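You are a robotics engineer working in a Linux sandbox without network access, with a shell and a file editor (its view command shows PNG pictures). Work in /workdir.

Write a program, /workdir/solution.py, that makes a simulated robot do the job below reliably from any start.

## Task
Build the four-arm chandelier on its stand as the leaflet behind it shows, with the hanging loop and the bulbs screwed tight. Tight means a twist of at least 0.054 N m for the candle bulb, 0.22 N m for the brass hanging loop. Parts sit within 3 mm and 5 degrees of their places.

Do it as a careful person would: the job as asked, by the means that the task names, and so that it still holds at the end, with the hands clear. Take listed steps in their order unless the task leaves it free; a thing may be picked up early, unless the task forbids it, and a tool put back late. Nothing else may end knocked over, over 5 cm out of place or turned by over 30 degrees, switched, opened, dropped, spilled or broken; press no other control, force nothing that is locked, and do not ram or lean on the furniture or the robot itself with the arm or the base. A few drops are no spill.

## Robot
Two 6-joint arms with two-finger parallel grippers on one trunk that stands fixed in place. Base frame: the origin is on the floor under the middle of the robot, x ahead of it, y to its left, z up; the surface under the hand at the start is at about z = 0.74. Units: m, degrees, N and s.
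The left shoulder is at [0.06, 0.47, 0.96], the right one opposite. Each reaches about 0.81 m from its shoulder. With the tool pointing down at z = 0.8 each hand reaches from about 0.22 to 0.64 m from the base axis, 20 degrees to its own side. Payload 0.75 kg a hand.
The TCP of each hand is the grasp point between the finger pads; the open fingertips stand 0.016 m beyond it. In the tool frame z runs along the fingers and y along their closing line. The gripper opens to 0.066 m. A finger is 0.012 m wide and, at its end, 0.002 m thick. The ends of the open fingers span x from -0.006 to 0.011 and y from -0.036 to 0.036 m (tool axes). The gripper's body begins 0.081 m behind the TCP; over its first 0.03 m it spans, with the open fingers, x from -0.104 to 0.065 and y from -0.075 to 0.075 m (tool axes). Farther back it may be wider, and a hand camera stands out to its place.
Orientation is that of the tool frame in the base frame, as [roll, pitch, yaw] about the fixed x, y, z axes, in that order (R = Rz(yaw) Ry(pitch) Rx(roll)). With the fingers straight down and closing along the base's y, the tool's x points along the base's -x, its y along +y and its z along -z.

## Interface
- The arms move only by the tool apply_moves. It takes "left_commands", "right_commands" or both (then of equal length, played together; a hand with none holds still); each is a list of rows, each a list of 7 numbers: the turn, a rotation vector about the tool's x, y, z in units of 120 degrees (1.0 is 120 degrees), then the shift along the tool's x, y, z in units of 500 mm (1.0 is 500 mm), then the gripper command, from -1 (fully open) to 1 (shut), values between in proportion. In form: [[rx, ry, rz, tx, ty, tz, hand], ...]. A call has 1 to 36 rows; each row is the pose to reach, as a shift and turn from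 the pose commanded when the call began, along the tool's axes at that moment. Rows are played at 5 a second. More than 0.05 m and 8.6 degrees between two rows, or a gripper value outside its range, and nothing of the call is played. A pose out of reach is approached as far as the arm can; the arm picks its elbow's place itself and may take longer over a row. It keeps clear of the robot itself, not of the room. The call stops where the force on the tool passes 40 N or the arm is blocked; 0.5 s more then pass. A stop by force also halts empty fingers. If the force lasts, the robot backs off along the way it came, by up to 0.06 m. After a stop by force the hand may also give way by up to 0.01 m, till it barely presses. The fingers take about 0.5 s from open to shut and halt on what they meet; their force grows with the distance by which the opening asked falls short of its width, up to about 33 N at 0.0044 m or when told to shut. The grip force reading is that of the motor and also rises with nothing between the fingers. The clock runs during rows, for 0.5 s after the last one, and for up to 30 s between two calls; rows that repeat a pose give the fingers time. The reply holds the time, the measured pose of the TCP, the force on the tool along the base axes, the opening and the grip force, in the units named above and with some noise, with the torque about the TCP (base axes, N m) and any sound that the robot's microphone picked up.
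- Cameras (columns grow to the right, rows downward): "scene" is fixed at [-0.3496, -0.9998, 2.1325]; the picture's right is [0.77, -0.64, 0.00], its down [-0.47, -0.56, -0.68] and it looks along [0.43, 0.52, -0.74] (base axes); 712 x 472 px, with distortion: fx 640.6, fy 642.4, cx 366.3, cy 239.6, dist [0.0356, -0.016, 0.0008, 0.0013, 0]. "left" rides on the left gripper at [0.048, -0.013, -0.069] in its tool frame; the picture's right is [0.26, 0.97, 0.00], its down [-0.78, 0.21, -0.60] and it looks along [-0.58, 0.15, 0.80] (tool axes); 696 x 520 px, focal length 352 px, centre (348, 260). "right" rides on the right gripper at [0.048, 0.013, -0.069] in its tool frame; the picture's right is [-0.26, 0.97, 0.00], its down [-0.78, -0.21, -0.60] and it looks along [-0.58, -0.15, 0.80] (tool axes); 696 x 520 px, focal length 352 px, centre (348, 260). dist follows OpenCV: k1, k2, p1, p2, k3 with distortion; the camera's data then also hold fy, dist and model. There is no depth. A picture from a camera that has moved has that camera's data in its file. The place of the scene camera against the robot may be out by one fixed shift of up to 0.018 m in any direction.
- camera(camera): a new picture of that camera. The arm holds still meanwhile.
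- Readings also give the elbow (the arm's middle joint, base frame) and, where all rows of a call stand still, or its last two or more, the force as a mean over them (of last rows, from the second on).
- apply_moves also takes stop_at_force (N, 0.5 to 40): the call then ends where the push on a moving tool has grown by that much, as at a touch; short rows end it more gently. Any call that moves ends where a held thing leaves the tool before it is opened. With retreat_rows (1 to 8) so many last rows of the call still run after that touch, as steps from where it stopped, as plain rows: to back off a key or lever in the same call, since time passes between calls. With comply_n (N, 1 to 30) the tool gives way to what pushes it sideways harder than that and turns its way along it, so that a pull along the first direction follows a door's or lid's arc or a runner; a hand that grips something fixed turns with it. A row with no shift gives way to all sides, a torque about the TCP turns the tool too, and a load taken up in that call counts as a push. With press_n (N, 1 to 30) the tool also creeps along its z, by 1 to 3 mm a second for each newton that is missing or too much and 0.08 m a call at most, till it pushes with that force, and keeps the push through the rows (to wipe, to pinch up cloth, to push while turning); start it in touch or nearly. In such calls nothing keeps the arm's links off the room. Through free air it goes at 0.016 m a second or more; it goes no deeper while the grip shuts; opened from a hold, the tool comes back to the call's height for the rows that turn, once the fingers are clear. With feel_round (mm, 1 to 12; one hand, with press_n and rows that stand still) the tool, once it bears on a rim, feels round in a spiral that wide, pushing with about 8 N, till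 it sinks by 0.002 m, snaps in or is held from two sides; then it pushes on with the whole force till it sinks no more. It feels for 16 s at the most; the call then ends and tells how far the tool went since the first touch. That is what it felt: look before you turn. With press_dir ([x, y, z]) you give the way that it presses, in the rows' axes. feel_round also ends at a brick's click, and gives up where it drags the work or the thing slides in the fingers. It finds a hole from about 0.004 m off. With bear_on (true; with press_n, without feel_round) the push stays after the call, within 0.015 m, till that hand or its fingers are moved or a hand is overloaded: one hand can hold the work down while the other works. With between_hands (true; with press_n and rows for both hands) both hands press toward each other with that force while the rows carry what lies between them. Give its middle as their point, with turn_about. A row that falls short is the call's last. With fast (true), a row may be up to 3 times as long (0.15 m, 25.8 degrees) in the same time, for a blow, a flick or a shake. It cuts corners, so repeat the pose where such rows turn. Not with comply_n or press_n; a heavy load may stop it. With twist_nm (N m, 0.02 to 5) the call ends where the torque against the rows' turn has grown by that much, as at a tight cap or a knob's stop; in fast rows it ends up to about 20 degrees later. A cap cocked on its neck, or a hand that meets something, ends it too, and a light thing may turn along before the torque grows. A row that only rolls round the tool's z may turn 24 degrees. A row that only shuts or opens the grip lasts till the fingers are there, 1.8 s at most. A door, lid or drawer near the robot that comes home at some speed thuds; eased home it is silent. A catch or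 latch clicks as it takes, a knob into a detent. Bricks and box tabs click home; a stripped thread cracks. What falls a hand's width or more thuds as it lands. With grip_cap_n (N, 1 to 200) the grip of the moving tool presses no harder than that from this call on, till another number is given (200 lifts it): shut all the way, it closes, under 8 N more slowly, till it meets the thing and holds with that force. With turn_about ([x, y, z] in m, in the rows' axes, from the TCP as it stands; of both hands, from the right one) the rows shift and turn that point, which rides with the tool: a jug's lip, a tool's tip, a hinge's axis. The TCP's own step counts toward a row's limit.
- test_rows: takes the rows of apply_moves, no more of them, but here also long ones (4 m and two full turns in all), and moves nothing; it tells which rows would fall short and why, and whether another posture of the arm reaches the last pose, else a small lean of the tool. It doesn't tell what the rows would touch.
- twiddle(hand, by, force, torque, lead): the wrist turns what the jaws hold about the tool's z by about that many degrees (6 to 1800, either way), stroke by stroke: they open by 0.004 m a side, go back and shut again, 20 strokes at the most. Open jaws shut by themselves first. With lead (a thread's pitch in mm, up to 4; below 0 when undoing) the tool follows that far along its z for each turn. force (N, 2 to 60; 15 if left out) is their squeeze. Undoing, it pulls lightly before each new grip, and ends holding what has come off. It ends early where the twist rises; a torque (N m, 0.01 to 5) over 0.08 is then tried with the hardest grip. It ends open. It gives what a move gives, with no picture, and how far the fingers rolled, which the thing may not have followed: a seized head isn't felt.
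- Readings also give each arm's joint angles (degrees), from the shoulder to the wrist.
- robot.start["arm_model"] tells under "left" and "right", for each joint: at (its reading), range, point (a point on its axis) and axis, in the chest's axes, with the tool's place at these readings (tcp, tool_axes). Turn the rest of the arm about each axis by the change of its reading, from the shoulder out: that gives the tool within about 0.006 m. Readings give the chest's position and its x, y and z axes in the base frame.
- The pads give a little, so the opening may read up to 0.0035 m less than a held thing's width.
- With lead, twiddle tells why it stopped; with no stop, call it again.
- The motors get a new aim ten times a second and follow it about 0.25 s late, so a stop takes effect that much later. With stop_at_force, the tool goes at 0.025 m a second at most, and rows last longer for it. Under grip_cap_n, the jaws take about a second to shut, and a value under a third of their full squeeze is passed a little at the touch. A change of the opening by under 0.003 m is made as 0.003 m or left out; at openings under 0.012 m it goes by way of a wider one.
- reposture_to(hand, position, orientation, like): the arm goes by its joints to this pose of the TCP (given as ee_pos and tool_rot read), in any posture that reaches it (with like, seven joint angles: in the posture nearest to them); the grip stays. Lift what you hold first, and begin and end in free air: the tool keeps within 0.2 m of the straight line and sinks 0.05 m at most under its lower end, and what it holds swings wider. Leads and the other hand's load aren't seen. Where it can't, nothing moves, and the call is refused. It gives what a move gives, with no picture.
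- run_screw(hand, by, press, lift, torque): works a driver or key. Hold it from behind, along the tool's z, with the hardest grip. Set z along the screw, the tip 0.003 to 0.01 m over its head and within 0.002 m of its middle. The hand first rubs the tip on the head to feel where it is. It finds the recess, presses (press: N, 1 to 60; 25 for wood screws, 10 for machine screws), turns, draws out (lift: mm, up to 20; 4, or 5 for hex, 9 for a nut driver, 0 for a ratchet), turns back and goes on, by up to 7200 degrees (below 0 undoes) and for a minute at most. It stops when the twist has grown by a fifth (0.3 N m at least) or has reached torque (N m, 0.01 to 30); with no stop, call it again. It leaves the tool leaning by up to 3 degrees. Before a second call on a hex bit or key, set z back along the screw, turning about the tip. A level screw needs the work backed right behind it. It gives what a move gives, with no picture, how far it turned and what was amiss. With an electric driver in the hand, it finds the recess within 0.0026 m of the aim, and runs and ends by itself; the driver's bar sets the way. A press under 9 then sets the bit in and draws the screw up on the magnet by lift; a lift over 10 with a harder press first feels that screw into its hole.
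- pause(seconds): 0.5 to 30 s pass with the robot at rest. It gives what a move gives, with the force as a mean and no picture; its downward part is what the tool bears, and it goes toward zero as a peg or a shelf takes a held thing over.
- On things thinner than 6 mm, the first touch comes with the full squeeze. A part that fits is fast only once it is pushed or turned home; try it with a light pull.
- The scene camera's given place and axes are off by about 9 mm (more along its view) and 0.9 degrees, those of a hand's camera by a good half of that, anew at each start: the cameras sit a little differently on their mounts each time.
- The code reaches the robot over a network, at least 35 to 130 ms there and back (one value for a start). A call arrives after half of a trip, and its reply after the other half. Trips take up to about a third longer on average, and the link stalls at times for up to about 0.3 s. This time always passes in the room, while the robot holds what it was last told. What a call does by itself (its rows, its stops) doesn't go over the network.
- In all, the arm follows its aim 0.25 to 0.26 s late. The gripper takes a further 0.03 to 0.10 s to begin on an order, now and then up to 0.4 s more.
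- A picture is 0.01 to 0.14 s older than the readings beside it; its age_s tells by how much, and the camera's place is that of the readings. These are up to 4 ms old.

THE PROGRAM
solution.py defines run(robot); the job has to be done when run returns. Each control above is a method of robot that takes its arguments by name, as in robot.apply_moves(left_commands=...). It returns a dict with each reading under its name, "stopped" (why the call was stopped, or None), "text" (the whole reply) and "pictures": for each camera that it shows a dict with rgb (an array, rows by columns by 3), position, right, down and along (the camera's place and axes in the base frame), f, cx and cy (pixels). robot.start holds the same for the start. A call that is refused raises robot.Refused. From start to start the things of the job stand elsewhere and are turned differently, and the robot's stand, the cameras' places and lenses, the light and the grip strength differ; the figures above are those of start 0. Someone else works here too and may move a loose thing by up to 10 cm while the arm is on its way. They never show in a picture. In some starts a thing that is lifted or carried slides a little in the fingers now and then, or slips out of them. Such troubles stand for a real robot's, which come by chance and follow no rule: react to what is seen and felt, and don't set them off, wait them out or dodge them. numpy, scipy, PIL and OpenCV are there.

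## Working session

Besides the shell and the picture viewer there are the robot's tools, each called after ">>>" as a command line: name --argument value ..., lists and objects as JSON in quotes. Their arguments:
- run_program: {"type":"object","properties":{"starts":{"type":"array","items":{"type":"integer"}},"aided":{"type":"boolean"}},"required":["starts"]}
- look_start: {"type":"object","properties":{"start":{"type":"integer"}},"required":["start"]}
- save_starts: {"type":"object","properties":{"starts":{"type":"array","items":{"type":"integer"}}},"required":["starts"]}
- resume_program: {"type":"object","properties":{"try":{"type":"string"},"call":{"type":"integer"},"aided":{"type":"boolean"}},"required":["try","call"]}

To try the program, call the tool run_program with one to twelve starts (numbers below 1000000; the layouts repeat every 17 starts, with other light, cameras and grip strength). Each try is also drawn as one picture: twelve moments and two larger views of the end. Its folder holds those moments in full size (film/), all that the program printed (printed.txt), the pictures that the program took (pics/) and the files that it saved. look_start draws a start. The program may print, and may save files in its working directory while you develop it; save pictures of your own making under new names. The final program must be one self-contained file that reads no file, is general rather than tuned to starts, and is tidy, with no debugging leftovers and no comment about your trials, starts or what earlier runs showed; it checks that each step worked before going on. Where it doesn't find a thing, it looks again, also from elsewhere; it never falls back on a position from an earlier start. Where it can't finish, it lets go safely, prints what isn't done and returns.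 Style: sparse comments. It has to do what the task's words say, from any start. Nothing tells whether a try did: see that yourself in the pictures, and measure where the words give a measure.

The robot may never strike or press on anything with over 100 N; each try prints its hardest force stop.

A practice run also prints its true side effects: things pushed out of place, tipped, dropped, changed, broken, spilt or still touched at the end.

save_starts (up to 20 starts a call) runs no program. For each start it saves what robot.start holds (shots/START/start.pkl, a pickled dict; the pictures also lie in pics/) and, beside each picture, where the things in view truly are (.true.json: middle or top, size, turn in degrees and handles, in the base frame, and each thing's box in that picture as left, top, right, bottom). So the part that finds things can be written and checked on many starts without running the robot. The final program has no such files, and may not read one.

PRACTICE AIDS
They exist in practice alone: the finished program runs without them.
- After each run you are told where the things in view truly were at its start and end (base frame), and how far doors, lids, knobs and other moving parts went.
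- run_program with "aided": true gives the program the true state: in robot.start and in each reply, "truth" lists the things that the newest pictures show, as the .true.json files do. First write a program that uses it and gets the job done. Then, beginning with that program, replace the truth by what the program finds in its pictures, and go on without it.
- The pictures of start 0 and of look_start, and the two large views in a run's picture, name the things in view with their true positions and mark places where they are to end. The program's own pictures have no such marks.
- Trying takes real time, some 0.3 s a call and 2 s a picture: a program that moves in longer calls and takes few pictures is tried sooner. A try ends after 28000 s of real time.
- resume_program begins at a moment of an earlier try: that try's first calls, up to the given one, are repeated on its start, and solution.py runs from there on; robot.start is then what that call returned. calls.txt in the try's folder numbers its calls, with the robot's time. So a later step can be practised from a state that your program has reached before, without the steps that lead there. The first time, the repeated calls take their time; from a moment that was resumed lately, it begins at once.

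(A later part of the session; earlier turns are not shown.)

```bash
cd /workdir; ls dev; wc -l dev/s*.py; cat dev/mk.sh; cat dev/s00_head.py dev/s10_solids.py dev/s15_parts.py
```

```text
ba.py
base0.py
base1.py
devrun.py
devtools.py
fake.py
fit.py
lib.py
mk.sh
mont.py
replay.py
s00_head.py
s10_solids.py
s15_parts.py
s20_kin.py
s30_pic.py
s40_world.py
s50_find.py
s60_hand.py
s70_plan.py
s80_job.py
s85_job.py
shapes_dev.py
    85 dev/s00_head.py
   201 dev/s10_solids.py
    62 dev/s15_parts.py
    40 dev/s20_kin.py
    95 dev/s30_pic.py
   336 dev/s40_world.py
   295 dev/s50_find.py
   140 dev/s60_hand.py
   211 dev/s70_plan.py
   308 dev/s80_job.py
   344 dev/s85_job.py
    57 dev/shapes_dev.py
  2174 total
#!/bin/bash
cd /workdir; cat dev/s[0-9][0-9]_*.py > solution.py
if [ -n "$1" ]; then cat dev/devtools.py dev/devrun.py $1 >> solution.py; fi
python -m py_compile solution.py
"""Assembles the four-arm chandelier with two arms and their hand cameras."""
from collections import Counter
from functools import cached_property, lru_cache, partial, reduce
from itertools import islice, product, zip_longest

import cv2
import numpy as np
from scipy import ndimage
from scipy.interpolate import CubicSpline
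from scipy.optimize import minimize
from scipy.spatial import ConvexHull, cKDTree
from scipy.spatial.transform import Rotation

DEBUG = False
MM = 0.001
DEG = np.pi / 180
UP = np.array([0.0, 0.0, 1.0])


# ---------------------------------------------------------------- poses

def about_axis(k, degrees):
    R, i, j = np.zeros(np.shape(degrees) + (3, 3)), (k + 1) % 3, (k + 2) % 3
    c, s = np.cos(np.multiply(degrees, DEG)), np.sin(np.multiply(degrees, DEG))
    R[..., k, k], R[..., i, i], R[..., j, j], R[..., j, i], R[..., i, j] = 1, c, c, s, -s
    return R


rx, ry, rz = (partial(about_axis, k) for k in range(3))


def turn(vector):
    return cv2.Rodrigues(np.asarray(vector, float))[0]


def turn_vector(R):
    return Rotation.from_matrix(R).as_rotvec()


def pose(p=(0, 0, 0), R=np.eye(3)):
    T = np.zeros(np.broadcast_shapes(np.shape(p)[:-1], R.shape[:-2]) + (4, 4))
    T[..., :3, :3], T[..., :3, 3], T[..., 3, 3] = R, p, 1
    return T


def inv(T):
    return np.linalg.inv(T)


def apply(T, points):
    return points @ T[..., :3, :3].swapaxes(-1, -2) + (T[:3, 3] if T.ndim == 2 else T[..., None, :3, 3])


def nudged(T, twist):
    """T shifted by twist[:3] and turned about its own origin by twist[3:]."""
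    return pose(T[..., :3, 3] + twist[:3], turn(twist[3:]) @ T[..., :3, :3])


def shifted(T, shift):
    return pose(T[..., :3, 3] + shift, T[..., :3, :3])


def twist_between(A, B):
    return np.r_[B[:3, 3] - A[:3, 3], turn_vector(B[:3, :3] @ A[:3, :3].T)]


def norm(v):
    return np.sqrt((v * v).sum(-1))


def unit(v):
    return v / np.maximum(norm(v), 1e-12)[..., None]


def heading(v):
    return np.arctan2(v[..., 1], v[..., 0]) / DEG


def wrap(angle, period=360.0):
    return (angle + period / 2) % period - period / 2


def lean(T):
    return np.arccos(np.clip(T[..., 2, 2], -1, 1)) / DEG


# ---------------------------------------------------------------- solids

class Solid:
    """Surface points with normals; a point with a tangent lies on a sharp edge."""

    def __init__(self):
        self.points, self.normals, self.tangents = (np.zeros((0, 3)) for _ in range(3))
        self.links = np.zeros((0, 2), int)

    def add_sheet(self, points, normals):
        ids = len(self.points) + np.arange(points[..., 0].size).reshape(points.shape[:2])
        around = np.c_[ids.ravel(), np.roll(ids, 1, 1).ravel()]
        along = np.c_[ids[1:].ravel(), ids[:-1].ravel()]
        self.links = np.vstack([self.links, around, along])
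        self.add_edge(points.reshape(-1, 3), normals.reshape(-1, 3), 0)

    def add_edge(self, points, normals, tangents):
        self.points = np.vstack([self.points, points])
        self.normals = np.vstack([self.normals, np.broadcast_to(normals, points.shape)])
        self.tangents = np.vstack([self.tangents, np.broadcast_to(tangents, points.shape)])

    @cached_property
    def corners(self):
        return np.array(list(product(*zip(self.points.min(0), self.points.max(0)))))


class Lathe(Solid):
    """A profile of (radius, height) in mm, from below outward and up, turned about z."""
    CELL, MARGIN = 0.25 * MM, 40 * MM

    def __init__(self, *strokes, at=(0, 0, 0), hidden=()):
        super().__init__()
        self.at = np.array(at) * MM
        curves = [self.curve(np.array(s, float) * MM) for s in strokes]
        self.outline = np.vstack([c[0] for c in curves])
        for k, (line, normal) in enumerate(curves):
            if np.ptp(line[:, 1]) > 0.5 * MM and line[:, 0].max() > 0:
                ring = self.ring(48)
                self.add_sheet(self.spun(line, ring) + self.at, self.spun(normal, ring))
            following = curves[(k + 1) % len(curves)][1][0]
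            if line[-1, 0] > MM and normal[-1] @ following < 0.9 and k not in hidden:
                ring = self.ring(int(line[-1, 0] * 6500) + 16)
                self.add_edge(self.spun(line[-1:], ring)[0] + self.at,
                              self.spun(unit(normal[-1:] + following), ring)[0], np.cross(UP, ring))
        self.table = None

    @staticmethod
    def curve(knots):
        s = np.r_[0, np.cumsum(norm(np.diff(knots, axis=0)))]
        t = np.linspace(0, s[-1], int(s[-1] / MM) + 2)
        spline = CubicSpline(s, knots)
        return spline(t), unit(spline(t, 1))[:, ::-1] * [1, -1]

    @staticmethod
    def ring(count):
        a = np.arange(count) * 2 * np.pi / count
        return np.c_[np.cos(a), np.sin(a), 0 * a]

    @staticmethod
    def spun(line, ring):
        return line[:, None, :1] * ring + line[:, None, 1:] * UP

    def distance(self, X):
        if self.table is None:
            self.low = np.array([self.outline[:, 0].max(), 0]) * -1 + [0, self.outline[:, 1].min()] - self.MARGIN
            size = ((self.outline.max(0) + self.MARGIN - self.low) / self.CELL).astype(int)
            inside = np.zeros(size[::-1], np.uint8)
            for mirror in (1, -1):
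                corners = (self.outline * [mirror, 1] - self.low) / self.CELL
                cv2.fillPoly(inside, [np.round(corners).astype(np.int32)], 1)
            outer, inner = (cv2.distanceTransform(m, cv2.DIST_L2, 5) for m in (1 - inside, inside))
            self.table = (outer - inner + 0.5).T * self.CELL
        X = X - self.at
        return lookup(self.table, self.low, self.CELL, np.hypot(X[..., 0], X[..., 1]), X[..., 2])


class Tube(Solid):
    """A round bar bent through (x, z) points in mm."""
    CELL, MARGIN = 0.5 * MM, 40 * MM

    def __init__(self, knots, radius):
        super().__init__()
        self.radius = radius * MM
        self.line, across = Lathe.curve(np.array(knots, float) * MM)
        ring = Lathe.ring(20)
        normals = np.insert(across, 1, 0, 1)[:, None] * ring[:, :1] + ring[:, 1:2] * [0, 1, 0]
        self.add_sheet(np.insert(self.line, 1, 0, 1)[:, None] + normals * self.radius, normals)
        self.table = None

    def distance(self, X):
        if self.table is None:
            self.low = self.line.min(0) - self.MARGIN
            size = ((self.line.max(0) + self.MARGIN - self.low) / self.CELL).astype(int)
            grid = np.indices(size).transpose(1, 2, 0) * self.CELL + self.low
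            self.table = cKDTree(self.line).query(grid)[0]
        return np.hypot(lookup(self.table, self.low, self.CELL, X[..., 0], X[..., 2]), X[..., 1]) - self.radius


class Box(Solid):
    """A box between two corners in mm; a flat one is only an outline drawn on a surface."""

    def __init__(self, low, high, yaw=0.0, step=1.0, hollow=False):
        super().__init__()
        low, high = np.array(low) * MM, np.array(high) * MM
        self.middle, self.half, self.R = (low + high) / 2, (high - low) / 2, rz(yaw)
        self.flat = self.half[2] == 0
        for axis in range(2 if self.flat else 3):
            count = int(2 * self.half[axis] / (step * MM)) + 1
            along = ((np.arange(count) + 0.5) / count * 2 - 1)[:, None] * self.half * np.eye(3)[axis]
            for signs in ((1, 1), (-1, 1), (1, -1), (-1, -1))[:2 if self.flat else 4]:
                side = np.insert(signs, axis, 0)
                normal = unit(side * [1.0, 1.0, 0.0 if self.flat else 1.0]) * (-1 if hollow else 1)
                self.add_edge((self.middle + side * self.half + along) @ self.R.T, self.R @ normal, self.R[:, axis])

    def distance(self, X):
        if self.flat:
            return np.ones(X.shape[:-1])
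        d = np.abs(X @ self.R - self.middle) - self.half
        return norm(np.maximum(d, 0)) + np.minimum(d.max(-1), 0)


class Wedge(Solid):
    """A tapering bar between two rectangles (x0, x1, y0, y1, z) in mm; only its outline shows."""

    def __init__(self, *ends):
        super().__init__()
        base, tip = (np.array([(a, c, z), (b, c, z), (b, d, z), (a, d, z)]) * MM for a, b, c, d, z in ends)
        rims = [np.linspace(c, np.roll(c, -1, 0), 6).transpose(1, 0, 2).reshape(-1, 3) for c in (base, tip)]
        faces = unit(np.cross(np.roll(base, -1, 0) - base, tip - base)).repeat(6, 0)
        self.add_sheet(np.vstack([np.linspace(*rims, 24), [rims[1]]]), np.vstack([[faces] * 24, [faces * 0 + UP]]))

    def distance(self, X):
        return np.ones(X.shape[:-1])


def lookup(table, low, cell, a, b):
    i, j = (a - low[0]) / cell, (b - low[1]) / cell
    ic, jc = np.clip(i, 0, table.shape[0] - 1), np.clip(j, 0, table.shape[1] - 1)
    near = table[(ic + 0.5).astype(int), (jc + 0.5).astype(int)]
    beyond = np.hypot(i - ic, j - jc) * cell
    return np.where(beyond > 0, np.hypot(near, beyond), near)


def farthest(points, count):
    """So many of the points, spread evenly."""
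    chosen, gaps = [], norm(points - points.mean(0)) + 1
    for _ in range(count):
        chosen.append(gaps.argmax())
        gaps = np.minimum(gaps, norm(points - points[chosen[-1]]))
    return points[chosen]


class Shape:
    def __init__(self, *solids):
        self.solids = solids
        self.points, self.normals, self.tangents = (
            np.vstack([getattr(s, name) for s in solids]) for name in ("points", "normals", "tangents"))
        starts = np.cumsum([0] + [len(s.points) for s in solids])
        self.links = np.vstack([s.links + k for s, k in zip(solids, starts)])
        self.sharp = np.flatnonzero(norm(self.tangents) > 0)
        self.low, self.high = self.points.min(0), self.points.max(0)
        self.middle = (self.low + self.high) / 2
        self.reach = norm(self.points - self.middle).max()

    def distance(self, X):
        return np.min([s.distance(X) for s in self.solids], axis=0)

    @cached_property
    def skin(self):
        """Points about 3 mm apart all over the surface."""
        sheets = []
        for solid in self.solids:
            box = zip(solid.points.min(0) - 2 * MM, solid.points.max(0) + 3 * MM)
            X = np.mgrid[tuple(slice(a, b, 3 * MM) for a, b in box)].reshape(3, -1).T
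            X = X[np.abs(solid.distance(X)) < 1.7 * MM]
            slope = np.transpose([solid.distance(X + d) - solid.distance(X - d) for d in np.eye(3) * 0.6 * MM])
            sheets.append(X - unit(slope) * solid.distance(X)[:, None])
        return np.vstack(sheets)

    @cached_property
    def hull(self):
        return farthest(self.points[ConvexHull(self.points).vertices], 150)

    @cached_property
    def studs(self):
        return farthest(self.skin, 50)

    def contour(self, eye):
        """Points of the outline and of sharp edges as seen from eye, with normals across the view."""
        facing = ((eye - self.points) * self.normals).sum(1)
        i, j = self.links[facing[self.links[:, 0]] * facing[self.links[:, 1]] < 0].T
        w = (facing[i] / (facing[i] - facing[j]))[:, None]
        smooth = self.points[i] * (1 - w) + self.points[j] * w
        across = np.cross(self.tangents[self.sharp], unit(eye - self.points[self.sharp]))
        clear = norm(across) > 0.3
        k, across = self.sharp[clear], unit(across[clear])
        across *= np.where((across * self.normals[k]).sum(1) < 0, -1, 1)[:, None]
        return (np.vstack([smooth, self.points[k]]),
                np.vstack([unit(self.normals[i] * (1 - w) + self.normals[j] * w), across]))



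# ---------------------------------------------------------------- the parts, in mm, each standing on z = 0

def chain(*corners):
    return list(zip(corners, corners[1:]))


def post(radius, height, at):
    return Lathe(*chain((0, 0), (radius, 0), (radius, height), (0, height)), at=at)


def bush(inner, outer, height, at=(0, 0, 0)):
    return Lathe(*chain((inner, 0), (outer, 0), (outer, height), (inner, height), (inner, 0)), at=at)


COLUMNS = (-112.5, -37.5, 37.5, 112.5)
SHAPES = {
    "tray": Shape(
        Box((-159, -390, -12), (159, 390, 0), step=3),
        *[Box((x - 10.5, 343, 0), (x + 10.5, 377, 17)) for x in COLUMNS],
        *[post(4.6, 7, (x, 185, 0)) for x in COLUMNS],
        *[post(9.4, 10.2, (x, -265, 0)) for x in COLUMNS],
        *[bush(7.6, 18, 14.5, (x, -335.3, 0)) for x in COLUMNS]),
    "body": Shape(
        Lathe(*chain((0, 0), (76, 0), (76, 14)), [(76, 14), (75, 16.7), (72.5, 17.7)],
              *chain((72.5, 17.7), (17.4, 17.7), (11, 35.5)), [(11, 35.5), (30, 45.5), (46.1, 62.7)],
              *chain((46.1, 62.7), (46.1, 87.3), (4.9, 87.3), (4.9, 191), (3, 193), (0, 193)), hidden=(0, 3, 4, 7, 8)),
        *[Box((20, -4.05, 87.3), (38.1, 4.05, 87.3), yaw, hollow=True) for yaw in (0, 90, 180, 270)]),
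    "arm": Shape(
        Box((-9, -4.2, 0), (9, 4.2, 23.3)),
        Tube([(3.9, 22), (4.5, 30.1), (8, 40.1), (20.6, 48.4), (32.4, 42.8), (41, 29.9), (48.6, 14.8),
              (63.1, 4.2), (78.5, 6), (89.6, 18), (91.1, 37)], 3.8),
        Lathe(*chain((0, 36.5), (14.2, 36.5), (14.2, 38.4), (9.2, 38.4), (9.2, 80), (8.2, 83.4), (7.5, 83.4),
                     (7.5, 65), (0, 65)), at=(91.1, 0, 0), hidden=(3, 4, 7))),
    "plate": Shape(Lathe(*chain((5.3, 0), (26.4, 0), (26.4, 7.5)), [(26.4, 7.5), (16, 10.3), (5.3, 12)],
                         [(5.3, 12), (5.3, 0)])),
    "baluster": Shape(Lathe([(5, 0), (9, 0)], [(9, 0), (17.4, 7), (22.8, 18), (21.2, 29), (15.3, 42), (10.4, 52)],
                            *chain((10.4, 52), (5, 52), (5, 0)))),
    "bead": Shape(Lathe([(5, 0), (8.2, 0)], [(8.2, 0), (14.1, 6), (16.85, 15), (14.1, 24), (8.2, 30)],
                        *chain((8.2, 30), (5, 30), (5, 0)), hidden=(0, 1))),
    "loop": Shape(
        Lathe(*chain((0, 0), (13.1, 0), (13.1, 13)), [(13.1, 13), (8.9, 16.7), (0, 18)], hidden=(1,)),
        Tube([(14.8 * np.sin(a), 32.3 - 14.8 * np.cos(a)) for a in np.linspace(0, 2 * np.pi, 13)], 3.6)),
    "pan": Shape(Lathe(*chain((10, 0), (14.1, 0), (27, 6.4), (27, 15), (25.4, 15), (25.4, 6.6), (10, 1.8), (10, 0)),
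                       hidden=(0,))),
    "sleeve": Shape(bush(10.1, 13.55, 40)),
    "bulb": Shape(Lathe(*chain((0, 0), (6.6, 0), (6.6, 18.4), (7.9, 18.4)),
                        [(7.9, 18.4), (11.4, 29), (16.3, 41), (17.8, 54), (15.6, 68), (11, 81), (5.3, 91), (0, 96.8)],
                        hidden=(1,))),
}
FINGERTIP = Shape(Wedge((-8.7, 12.9, 1.55, 10.1, -6), (-1.5, 8.3, -0.25, 1.25, 15.8)))
LEAFLET = Box((0, -210, 0), (100, 210, 295), step=50)
TABLE, TRAY = 0.740, 0.752
COUNTS = {"body": 1, "arm": 4, "plate": 1, "baluster": 1, "bead": 1, "loop": 1, "pan": 4, "sleeve": 4, "bulb": 4}
SYMMETRY = {"body": 90, "arm": 360, "loop": 180}
PAINT = {"body": "body", "arm": "arm", "plate": "brass", "baluster": "teal", "bead": "amber", "loop": "brass",
         "pan": "brass", "sleeve": "ivory", "bulb": "white"}
CORE = {"body": (0, 0, 70), "arm": (91.1, 0, 55), "plate": (12, 0, 8), "baluster": (0, 0, 22), "bead": (0, 0, 15),
        "loop": (0, 0, 9), "pan": (18, 0, 7), "sleeve": (0, 0, 20), "bulb": (0, 0, 55)}
LYING = {"body": [], "arm": [rx(90), rx(-90)], "plate": [rx(180)], "baluster": [rx(90)], "bead": [rx(90)],
         "loop": [rx(100)], "pan": [rx(180)], "sleeve": [rx(90)], "bulb": [rx(80)]}
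```

```bash
cd /workdir; cat dev/s20_kin.py dev/s30_pic.py dev/s40_world.py
```

```text
# ---------------------------------------------------------------- the arm's geometry

SHOULDER = {"left": np.array([0.06, 0.47, 0.96]), "right": np.array([0.06, -0.47, 0.96])}
MIRROR = {"left": -1.0, "right": 1.0}
UPPER_ARM, FOREARM, HAND = np.array([0.0595, 0.0, 0.3]), 0.3, 0.1997
DOWN = np.diag([-1.0, 1.0, -1.0])
OPEN = 0.066
JOINTS = np.array([[-100, -60, 21, -150, 20, -162], [140, 66, 141, 150, 122, 162]])


def elbow(side, q):
    return SHOULDER[side] + rz(MIRROR[side] * q[..., 0]) @ ry(q[..., 1]) @ UPPER_ARM


def forward(side, q):
    m = MIRROR[side]
    fore = rz(m * q[..., 0]) @ ry(q[..., 1] + q[..., 2])
    R = fore @ rz(m * q[..., 3]) @ ry(q[..., 4]) @ rz(m * q[..., 5])
    return pose(elbow(side, q) + fore[..., 2] * FOREARM + R[..., 2] * HAND, R)


def inverse(side, T):
    """Joint angles for poses of the tool; out of reach, those of the stretched arm."""
    m, upper = MIRROR[side], norm(UPPER_ARM)
    wrist = T[..., :3, 3] - T[..., :3, 2] * HAND - SHOULDER[side]
    cosine = np.clip((norm(wrist) ** 2 - upper ** 2 - FOREARM ** 2) / (2 * upper * FOREARM), -1, 1)
    bend, crank, swing = np.arccos(cosine), np.arctan2(UPPER_ARM[0], UPPER_ARM[2]), heading(wrist)
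    pitch = (np.arctan2(norm(wrist[..., :2]), wrist[..., 2]) - crank
             - np.arctan2(FOREARM * np.sin(bend), upper + FOREARM * cosine)) / DEG
    bend = (bend + crank) / DEG
    M = (rz(swing) @ ry(pitch + bend)).swapaxes(-1, -2) @ T[..., :3, :3]
    return np.stack([m * swing, pitch, bend, m * heading(M[..., 2]), lean(M), m * heading(M[..., 2, :2] * [-1, 1])], -1)


def strain(q):
    """How awkward postures are; infinite beyond the joints' ranges."""
    slack = np.minimum(q - JOINTS[0], JOINTS[1] - q)
    cost = (np.clip(1 - slack / [20, 6, 20, 70, 18, 30], 0, 1) ** 2).sum(-1)
    return np.where(slack.min(-1) < 0, np.inf, cost)

# ---------------------------------------------------------------- pictures

def finger_distance(X, width):
    """Distance from points in the tool frame to the two wedge-shaped fingers."""
    back = 0.016 - X[..., 2]
    across = np.abs(X[..., 1]) - width / 2
    thick = np.minimum(0.0013 + 0.41 * back, 0.024)
    ahead = X[..., 0] - np.minimum(0.0083 + 0.21 * back + 0.5 * (back - 0.035).clip(0), 0.03)
    behind = -X[..., 0] - np.minimum(0.0015 + 0.33 * back, 0.026)
    return np.max([-back, -across, (across - thick) * 0.93, ahead * 0.9, behind * 0.95], axis=0)


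class Picture:
    def __init__(self, data):
        self.rgb = data["rgb"]
        self.f, self.centre = data["f"], np.array([data["cx"], data["cy"]]) - 0.5
        self.size = np.array(self.rgb.shape[1::-1])
        image = cv2.GaussianBlur(self.rgb.astype(np.float32), (0, 0), 0.7)
        r, g, b = image.transpose(2, 0, 1)
        self.channels = np.dstack([(r + g + b) / 3, 1.2 * (r - g), 1.2 * ((r + g) / 2 - b)])
        self.gap_maps = None

    def gaps(self, u, normal):
        """Distance in pixels to the nearest edge that runs across each normal."""
        if self.gap_maps is None:
            gain = 1 / np.sqrt(self.channels[..., :1] + 25) / 8
            dx, dy = (cv2.Sobel(self.channels, cv2.CV_32F, *d) * gain for d in ((1, 0), (0, 1)))
            xx, xy, yy = (dx * dx).sum(2), (dx * dy).sum(2), (dy * dy).sum(2)
            angle, strength = np.arctan2(2 * xy, xx - yy) / 2, np.sqrt(xx + yy) * 100
            edges = cv2.Canny((strength * np.cos(angle)).astype(np.int16), (strength * np.sin(angle)).astype(np.int16),
                              30, 55, L2gradient=True) > 0
            blanks = (~edges | (np.abs(wrap(angle / DEG - 15 * k, 180)) > 17) for k in range(12))
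            self.gap_maps = np.array([cv2.convertScaleAbs(cv2.distanceTransform(b.astype(np.uint8), cv2.DIST_L2, 3), alpha=4)
                                      for b in blanks])
        bins = np.round(np.arctan2(normal[..., 1], normal[..., 0]) / DEG / 15).astype(int) % 12
        at = (np.clip(u, 0, self.size - 1) + 0.5).astype(int)
        return np.where(self.holds(u, 0), self.gap_maps[bins, at[..., 1], at[..., 0]] / 4, 99)

    def project(self, camera, X):
        Y = (X - camera[:3, 3]) @ camera[:3, :3]
        return Y[..., :2] / np.maximum(Y[..., 2:], 1e-3) * self.f + self.centre, Y[..., 2]

    def holds(self, u, margin=4):
        return ((u > margin) & (u < self.size - 1 - margin)).all(-1)

    def sample(self, image, u):
        u = u.astype(np.float32)
        return cv2.remap(image, u[..., 0], u[..., 1], cv2.INTER_LINEAR, borderMode=cv2.BORDER_REPLICATE)

    def edges_near(self, u, normal, width):
        """Offset and weight of the best edge along each normal, within about width pixels."""
        radius = int(max(3, np.ceil(2.5 * width)))
        steps = np.arange(-2 * radius - 2, 2 * radius + 3) / 2
        line = u[:, None] + steps[:, None] * normal[:, None]
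        side = normal[:, None, ::-1] * [1, -1]
        colour = sum(self.sample(self.channels, line + k * side) for k in (-1.5, 0, 1.5)) / 3
        strength = norm(colour[:, 4:] - colour[:, :-4]) / np.sqrt(colour[:, 2:-2, 0].clip(0) + 25) / 2
        before, here, after, steps = strength[:, :-2], strength[:, 1:-1], strength[:, 2:], steps[3:-3]
        merit = ((here >= after) & (here > before)) * np.minimum(here, 3) * np.exp(-0.5 * (steps / width) ** 2)
        best = np.arange(len(u)), merit.argmax(1)
        found = (merit[best] > 0) & self.holds(u, 2)
        between = (after - before)[best] / np.maximum((2 * here - before - after)[best], 1e-6) / 4
        return steps[best[1]] + between * found, np.clip(here[best] - 0.25, 0, 1) * found


def hidden(points, eye, blockers):
    """Marches from each point to the eye; blockers are distance functions."""
    span = norm(eye - points)
    way = (eye - points) / span[:, None]
    gone = np.full(len(points), 1.2 * MM)
    blocked = np.zeros(len(points), bool)
    active = np.arange(len(points))
    for step in range(40):
        X = points[active] + way[active] * gone[active, None]
        d = np.min([distance(X) for distance in blockers], axis=0)
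        blocked[active] = d < -0.35 * MM
        gone[active] += np.maximum(d, (0.8 + 0.1 * step) * MM)
        active = active[~blocked[active] & (gone[active] < span[active] - 0.01)]
        if not len(active):
            break
    return blocked


def spaced(u, normal, cell):
    """Indices that keep one point per cell and direction."""
    direction = np.round(np.arctan2(normal[:, 1], normal[:, 0]) / (np.pi / 2)).astype(int) % 4
    cells = (u // cell).astype(int)
    return np.unique((cells[:, 0] * 1000 + cells[:, 1]) * 4 + direction, return_index=True)[1]


def placed(shape, T):
    back = inv(T)
    return lambda X: shape.distance(apply(back, X))



# ---------------------------------------------------------------- estimation

def spread(shift, angle):
    """Standard deviations of a twist from mm and degrees, each one number or three."""
    return np.r_[np.broadcast_to(shift, 3) * MM, np.broadcast_to(angle, 3) * DEG]


def about(point, R=np.eye(3)):
    """Maps a twist about a point, along axes R, to the same motion about the base's origin."""
    return np.block([[R, np.cross(point, R, axisb=0, axisc=0)], [np.zeros((3, 3)), R]])


class Belief:
    """One Gaussian over the errors of both arms and the poses of all things."""
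    SIZE = 200

    def __init__(self):
        self.cov = np.zeros((self.SIZE, self.SIZE))
        self.members = []

    def join(self, member, count):
        first = sum(len(m.ids) for m in self.members)
        self.members.append(member)
        return np.arange(first, first + count)

    def blur(self, ids, deviations, keep=1.0):
        self.cov[ids] *= keep
        self.cov[:, ids] *= keep
        self.cov[ids, ids] += np.square(deviations)

    def saved(self):
        return [m.value for m in self.members]

    def move(self, saved, change):
        for member, value in zip(self.members, saved):
            member.value = member.changed(value, change[member.ids])


class Thing:
    """A pose in the frame of its parent: the base (None), a hand or another thing."""
    changed = staticmethod(nudged)

    def __init__(self, belief, kind):
        self.belief, self.kind, self.shape = belief, kind, SHAPES[kind]
        self.ids = belief.join(self, 6)
        self.parent, self.value = None, np.eye(4)
        self.known, self.last, self.confirmed = False, None, False

    def put(self, T, deviations, parent=None):
        self.parent, self.value, self.known = parent, T, True
        self.belief.blur(self.ids, deviations, keep=0)

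    def loosen(self, deviations, pivot=None):
        """Allows for a shift and a turn about a point of the parent's frame."""
        A = about(np.zeros(3) if pivot is None else pivot - self.value[:3, 3]) * deviations
        self.belief.cov[np.ix_(self.ids, self.ids)] += A @ A.T

    def lose(self):
        self.last, self.known = self.middle(), False

    def pose(self):
        return self.parent.pose() @ self.value if self.parent else self.value

    def jacobian(self):
        J = self.parent.jacobian().copy() if self.parent else np.zeros((6, Belief.SIZE))
        J[:, self.ids] = about(self.pose()[:3, 3], self.parent.pose()[:3, :3] if self.parent else np.eye(3))
        return J

    def attach(self, parent):
        """Changes the parent and keeps both the pose and what is known about it."""
        T, J = self.pose(), self.jacobian()
        self.parent, self.value = parent, inv(parent.pose()) @ T if parent else T
        new = self.jacobian()
        own = new[:, self.ids].copy()
        new[:, self.ids] = 0
        A = np.eye(Belief.SIZE)
        A[self.ids] = np.linalg.solve(own, J - new)
        self.belief.cov = A @ self.belief.cov @ A.T

    def middle(self):
        return apply(self.pose(), self.shape.middle)


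class Limb:
    """Where a hand truly is: offsets of the joints, the base and the camera, and a slack that fades as it moves."""
    changed = staticmethod(np.add)
    SLACK = spread(0.5, 0.1)
    PRIOR = np.r_[0.8, 0.8, 0.8, 3.0, 2.0, 1.5, spread((5, 4, 3), 0.4), spread(5, 0.25), SLACK]

    def __init__(self, belief, side):
        self.belief, self.side = belief, side
        self.ids, self.value = belief.join(self, 24), np.zeros(24)
        belief.blur(self.ids, self.PRIOR)
        self.mount = pose((0.0477, 0.0126 * MIRROR[side], -0.0694), rz(90 + 14.85 * MIRROR[side]) @ rx(-36.6))
        self.q, self.width, self.q_seen = np.zeros(6), OPEN, np.zeros(6)
        self.cached = None, None

    def base(self, value):
        return nudged(pose(SHOULDER[self.side]), value[6:12]) @ pose(-SHOULDER[self.side])

    def pose(self, q=None, value=None):
        q, value = self.q if q is None else q, self.value if value is None else value
        return nudged(self.base(value) @ forward(self.side, q + value[:6]), value[18:])

    def joints_for(self, T):
        return inverse(self.side, inv(self.base(self.value)) @ nudged(T, -self.value[18:])) - self.value[:6]

    def camera(self, q=None):
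        return self.pose(q) @ self.lens()

    def lens(self):
        return nudged(self.mount, self.value[12:18])

    def jacobian(self):
        if not np.array_equal(self.cached[0], self.q):
            T, J = self.pose(), np.zeros((6, Belief.SIZE))
            J[:, self.ids] = about(T[:3, 3]) @ np.array(
                [twist_between(T, self.pose(value=self.value + step)) for step in np.eye(24) * 1e-4]).T / 1e-4
            self.cached = self.q, J
        return self.cached[1]

    def camera_jacobian(self):
        J = self.jacobian().copy()
        J[:, self.ids[12:18]] = about(self.camera()[:3, 3], self.pose()[:3, :3])
        return J

    def fade(self):
        keep = np.exp(-norm(self.q - self.q_seen) / 25 - 0.02)
        self.value = np.r_[self.value[:18], self.value[18:] * keep]
        self.belief.blur(self.ids[18:], self.SLACK * np.sqrt(1 - keep ** 2), keep)
        self.belief.blur(self.ids[:18], self.PRIOR[:18] * 0.006)
        self.q_seen = self.q


class Finger:
    kind, shape = "finger", FINGERTIP

    def __init__(self, hand, sign):
        self.hand, self.sign = hand, sign

    def pose(self):
        return self.hand.pose() @ pose((0, self.sign * self.hand.width / 2, 0), np.diag([1, self.sign, 1]))

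    def jacobian(self):
        return self.hand.jacobian()


class View(Picture):
    def __init__(self, hand, data):
        super().__init__(data)
        axes = Rotation.from_matrix(np.array([data["right"], data["down"], data["along"]]).T).as_matrix()
        self.hand, self.width = hand, hand.width
        self.q = inverse(hand.side, pose(data["position"], axes) @ inv(hand.mount))

    def camera(self):
        return self.hand.camera(self.q)

    def fingers(self):
        back = inv(self.hand.pose(self.q))
        return lambda X: finger_distance(apply(back, X), self.width) - 0.8 * MM


class Outline:
    """The visible edges of a shape in one view, kept in the shape's own frame."""

    def __init__(self, view, shape, T, others, camera=None, cell=4):
        self.view = view
        camera = view.camera() if camera is None else camera
        eye = camera[:3, 3]
        self.points, self.normals = shape.contour(apply(inv(T), eye))
        X, u, n, _ = self.seen(camera, T)
        inside = np.flatnonzero(view.holds(u) & ((X - eye) @ camera[:3, 2] > 0.02))
        keep = inside[spaced(u[inside], n[inside], cell)]
        self.whole = len(keep) * len(u) / max(len(inside), 1)
        if len(keep):
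            rays = X[keep] - eye
            blockers = [] if shape is FINGERTIP else [view.fingers(), placed(shape, T)]
            for other in others:
                to = other.middle() - eye
                if (norm(rays * np.clip(rays @ to / (rays * rays).sum(1), 0, 1)[:, None] - to) < other.shape.reach).any():
                    blockers.append(placed(other.shape, other.pose()))
            keep = keep[~hidden(X[keep], eye, blockers)] if blockers else keep
        self.points, self.normals = self.points[keep], self.normals[keep]

    def __len__(self):
        return len(self.points)

    def seen(self, camera, T):
        """Points, pixels, normals in the picture, and how far each edge moves per twist of the shape."""
        X, M = apply(T, self.points), self.normals @ T[:3, :3].T
        u, depth = self.view.project(camera, X)
        across = M @ camera[:3, :2]
        slope = M * (self.view.f / np.maximum(depth, 0.01) / np.maximum(norm(across), 0.1))[:, None]
        return X, u, unit(across), np.hstack([slope, np.cross(X, slope)])

    def measure(self, camera, T, width):
        """Rows, offsets and weights of the edges found within about width pixels."""
        _, u, n, rows = self.seen(camera, T)
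        offsets, weights = self.view.edges_near(u, n, width)
        noise = 0.35 ** 2 + (0.12 * MM * norm(rows[:, :3])) ** 2 + (width - 1) ** 2 / 4
        weights = weights / (1 + (1.5 * offsets / width) ** 2) ** 2 / noise
        return rows, offsets, weights / (3 + len(u) / 60)

    def support(self, camera, T):
        """The share of the outline that lies on edges of the picture."""
        _, u, n, rows = self.seen(camera, T)
        offsets, weights = self.view.edges_near(u, n, 1.5)
        width = np.hypot(0.9, 0.25 * MM * norm(rows[:, :3]))
        return np.mean(np.minimum(2 * weights, 1) * np.exp(-0.5 * (offsets / width) ** 2))


def search(view, camera, X, n, cov, extra=None, count=500):
    """The twist, drawn from cov, that lays the points X best on edges; a cross-entropy search."""
    rng = np.random.default_rng(0)
    pick = rng.permutation(len(X))[:200]
    X, n = X[pick], n[pick]
    scales, axes = np.linalg.eigh(cov)
    basis = axes * np.sqrt(scales.clip(0))
    mean, root = np.zeros(6), np.eye(6) * 1.2
    for _ in range(8):
        draws = mean + rng.normal(size=(count, 6)) @ root.T
        draws[0] = mean
        twists = draws @ basis.T
        centre = X.mean(0)
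        shifts = twists[:, :3] + np.cross(twists[:, 3:], centre) + centre
        turns = Rotation.from_rotvec(twists[:, 3:]).as_matrix().transpose(0, 2, 1)
        u = view.project(camera, (X - centre) @ turns + shifts[:, None])[0]
        width = np.clip(0.45 * np.median(norm(u.std(0))), 1.5, 12)
        score = np.exp(-0.5 * (view.gaps(u, n) / width) ** 2).mean(1) - 0.003 * (draws ** 2).sum(1)
        if extra:
            score += extra(lambda Y: view.project(camera, (Y - centre) @ turns + shifts[:, None])[0])
        best = draws[np.argsort(-score)[:count // 35]]
        mean, root = best[:4].mean(0), np.linalg.cholesky(0.8 * np.cov(best.T) + 0.15 * root @ root.T)
    return basis @ mean


class World:
    def __init__(self):
        self.belief = Belief()
        self.tray = Thing(self.belief, "tray")
        self.parts = [Thing(self.belief, kind) for kind, count in COUNTS.items() for _ in range(count)]
        self.body, self.leaflet = self.parts[0], None

    def things(self, *but):
        return [t for t in [self.tray] + self.parts if t.known and t not in but]

    def tray_edge(self, X):
        """How far points lie within the tray's nearest edge, and the way out over it."""
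        local = apply(inv(self.tray.pose()), X)[..., :2]
        depth = self.tray.shape.high[:2] - np.abs(local)
        return depth.min(-1), (np.sign(local) * (depth == depth.min(-1)[..., None])) @ self.tray.pose()[:3, :2].T

    def ground(self, X):
        local = apply(inv(self.tray.pose()), X)[..., :2]
        return np.where((np.abs(local) < self.tray.shape.high[:2]).all(-1), TRAY, TABLE)

    def absorb(self, view, hint=None):
        """Corrects the belief by one picture; gives the support of each thing that shows in it."""
        hand, belief = view.hand, self.belief
        now, (hand.q, hand.width) = (hand.q, hand.width), (view.q, view.width)
        hand.fade()
        saved, cov, tries = belief.saved(), belief.cov, []
        for doubt in (0, 0.25):
            belief.move(saved, np.zeros(Belief.SIZE))
            belief.cov = cov.copy()
            belief.blur(hand.ids[:12], hand.PRIOR[:12] * doubt)
            support = self.correct(view, hint)
            sizes = {t: len(view.outlines[t]) for t in support if t.kind != "finger" and t.parent is not hand}
            agreement = sum(n * support[t] for t, n in sizes.items()) / max(sum(sizes.values()), 1)
            tries.append((agreement - doubt / 4, belief.saved(), belief.cov, support))
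            if agreement > 0.55 or sum(sizes.values()) < 100:
                break
        _, saved, belief.cov, support = max(tries, key=lambda entry: entry[0])
        belief.move(saved, np.zeros(Belief.SIZE))
        view.over_tray = inv(self.tray.pose()) @ view.camera()
        hand.q, hand.width = now
        return support

    def correct(self, view, extra):
        hand, belief = view.hand, self.belief
        saved, change = belief.saved(), np.zeros(Belief.SIZE)
        cov = belief.cov.copy()
        things = self.things()
        if hand.width > 0.06:
            things += [Finger(hand, 1), Finger(hand, -1)]

        def outline(thing):
            others = [] if thing.kind == "finger" else self.things(thing)
            return Outline(view, thing.shape, thing.pose(), others)

        outlines = {t: o for t in things for o in [outline(t)] if len(o) >= 10}
        relative = {t: t.jacobian() - hand.camera_jacobian() for t in things}

        def doubt(thing):
            rows = outlines[thing].seen(hand.camera(), thing.pose())[3]
            return np.sqrt(np.mean((rows @ relative[thing] @ cov @ relative[thing].T * rows).sum(1)))

        def align(group, extra=None):
            nonlocal change, cov
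            J = relative[group[0]]
            X, n = (np.vstack(v) for v in zip(*[outlines[t].seen(hand.camera(), t.pose())[:3:2] for t in group]))
            S = J @ cov @ J.T
            twist = search(view, hand.camera(), X, n, S, extra, 3000 if extra else 500)
            gain = cov @ J.T @ np.linalg.pinv(S, 1e-12)
            change, cov = change + gain @ twist, cov - 0.999 * gain @ J @ cov
            belief.move(saved, change)

        fingers = [t for t in outlines if t.kind == "finger"]
        steady = [t for t in outlines if t.kind != "finger" and t.parent is not hand
                  and np.trace(cov[np.ix_(t.ids[:3], t.ids[:3])]) < (2 * MM) ** 2 or t is self.tray]
        for group, hint in [(fingers, None), (steady, extra)] + [([t], None) for t in outlines if t not in fingers + steady]:
            if group and max(map(doubt, group)) > 2.5:
                align(group, hint)
                outlines.update({t: o for t in group for o in [outline(t)] if len(o) >= 10})

        used = dict(outlines)
        for width in (3, 2.5, 2, 1.5, 1.3, 1.3):
            camera = hand.camera()
            H, b = np.zeros_like(cov), np.zeros(Belief.SIZE)
            for thing, edges in used.items():
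                rows, offsets, weights = edges.measure(camera, thing.pose(), width)
                J = relative[thing]
                information = rows.T @ (rows * weights[:, None])
                H += J.T @ information @ J
                b += J.T @ (rows.T @ (weights * offsets) + information @ J @ change)
            cov = np.linalg.solve(np.eye(Belief.SIZE) + belief.cov @ H, belief.cov)
            change = cov @ b
            belief.move(saved, change)
            if width < 2:
                support = {t: o.support(hand.camera(), t.pose()) for t, o in outlines.items()}
                used = {t: o for t, o in outlines.items() if support[t] > 0.3}
        belief.cov = (cov + cov.T) / 2
        view.outlines = outlines
        return {t: s for t, s in support.items() if len(outlines[t]) > 25}
```

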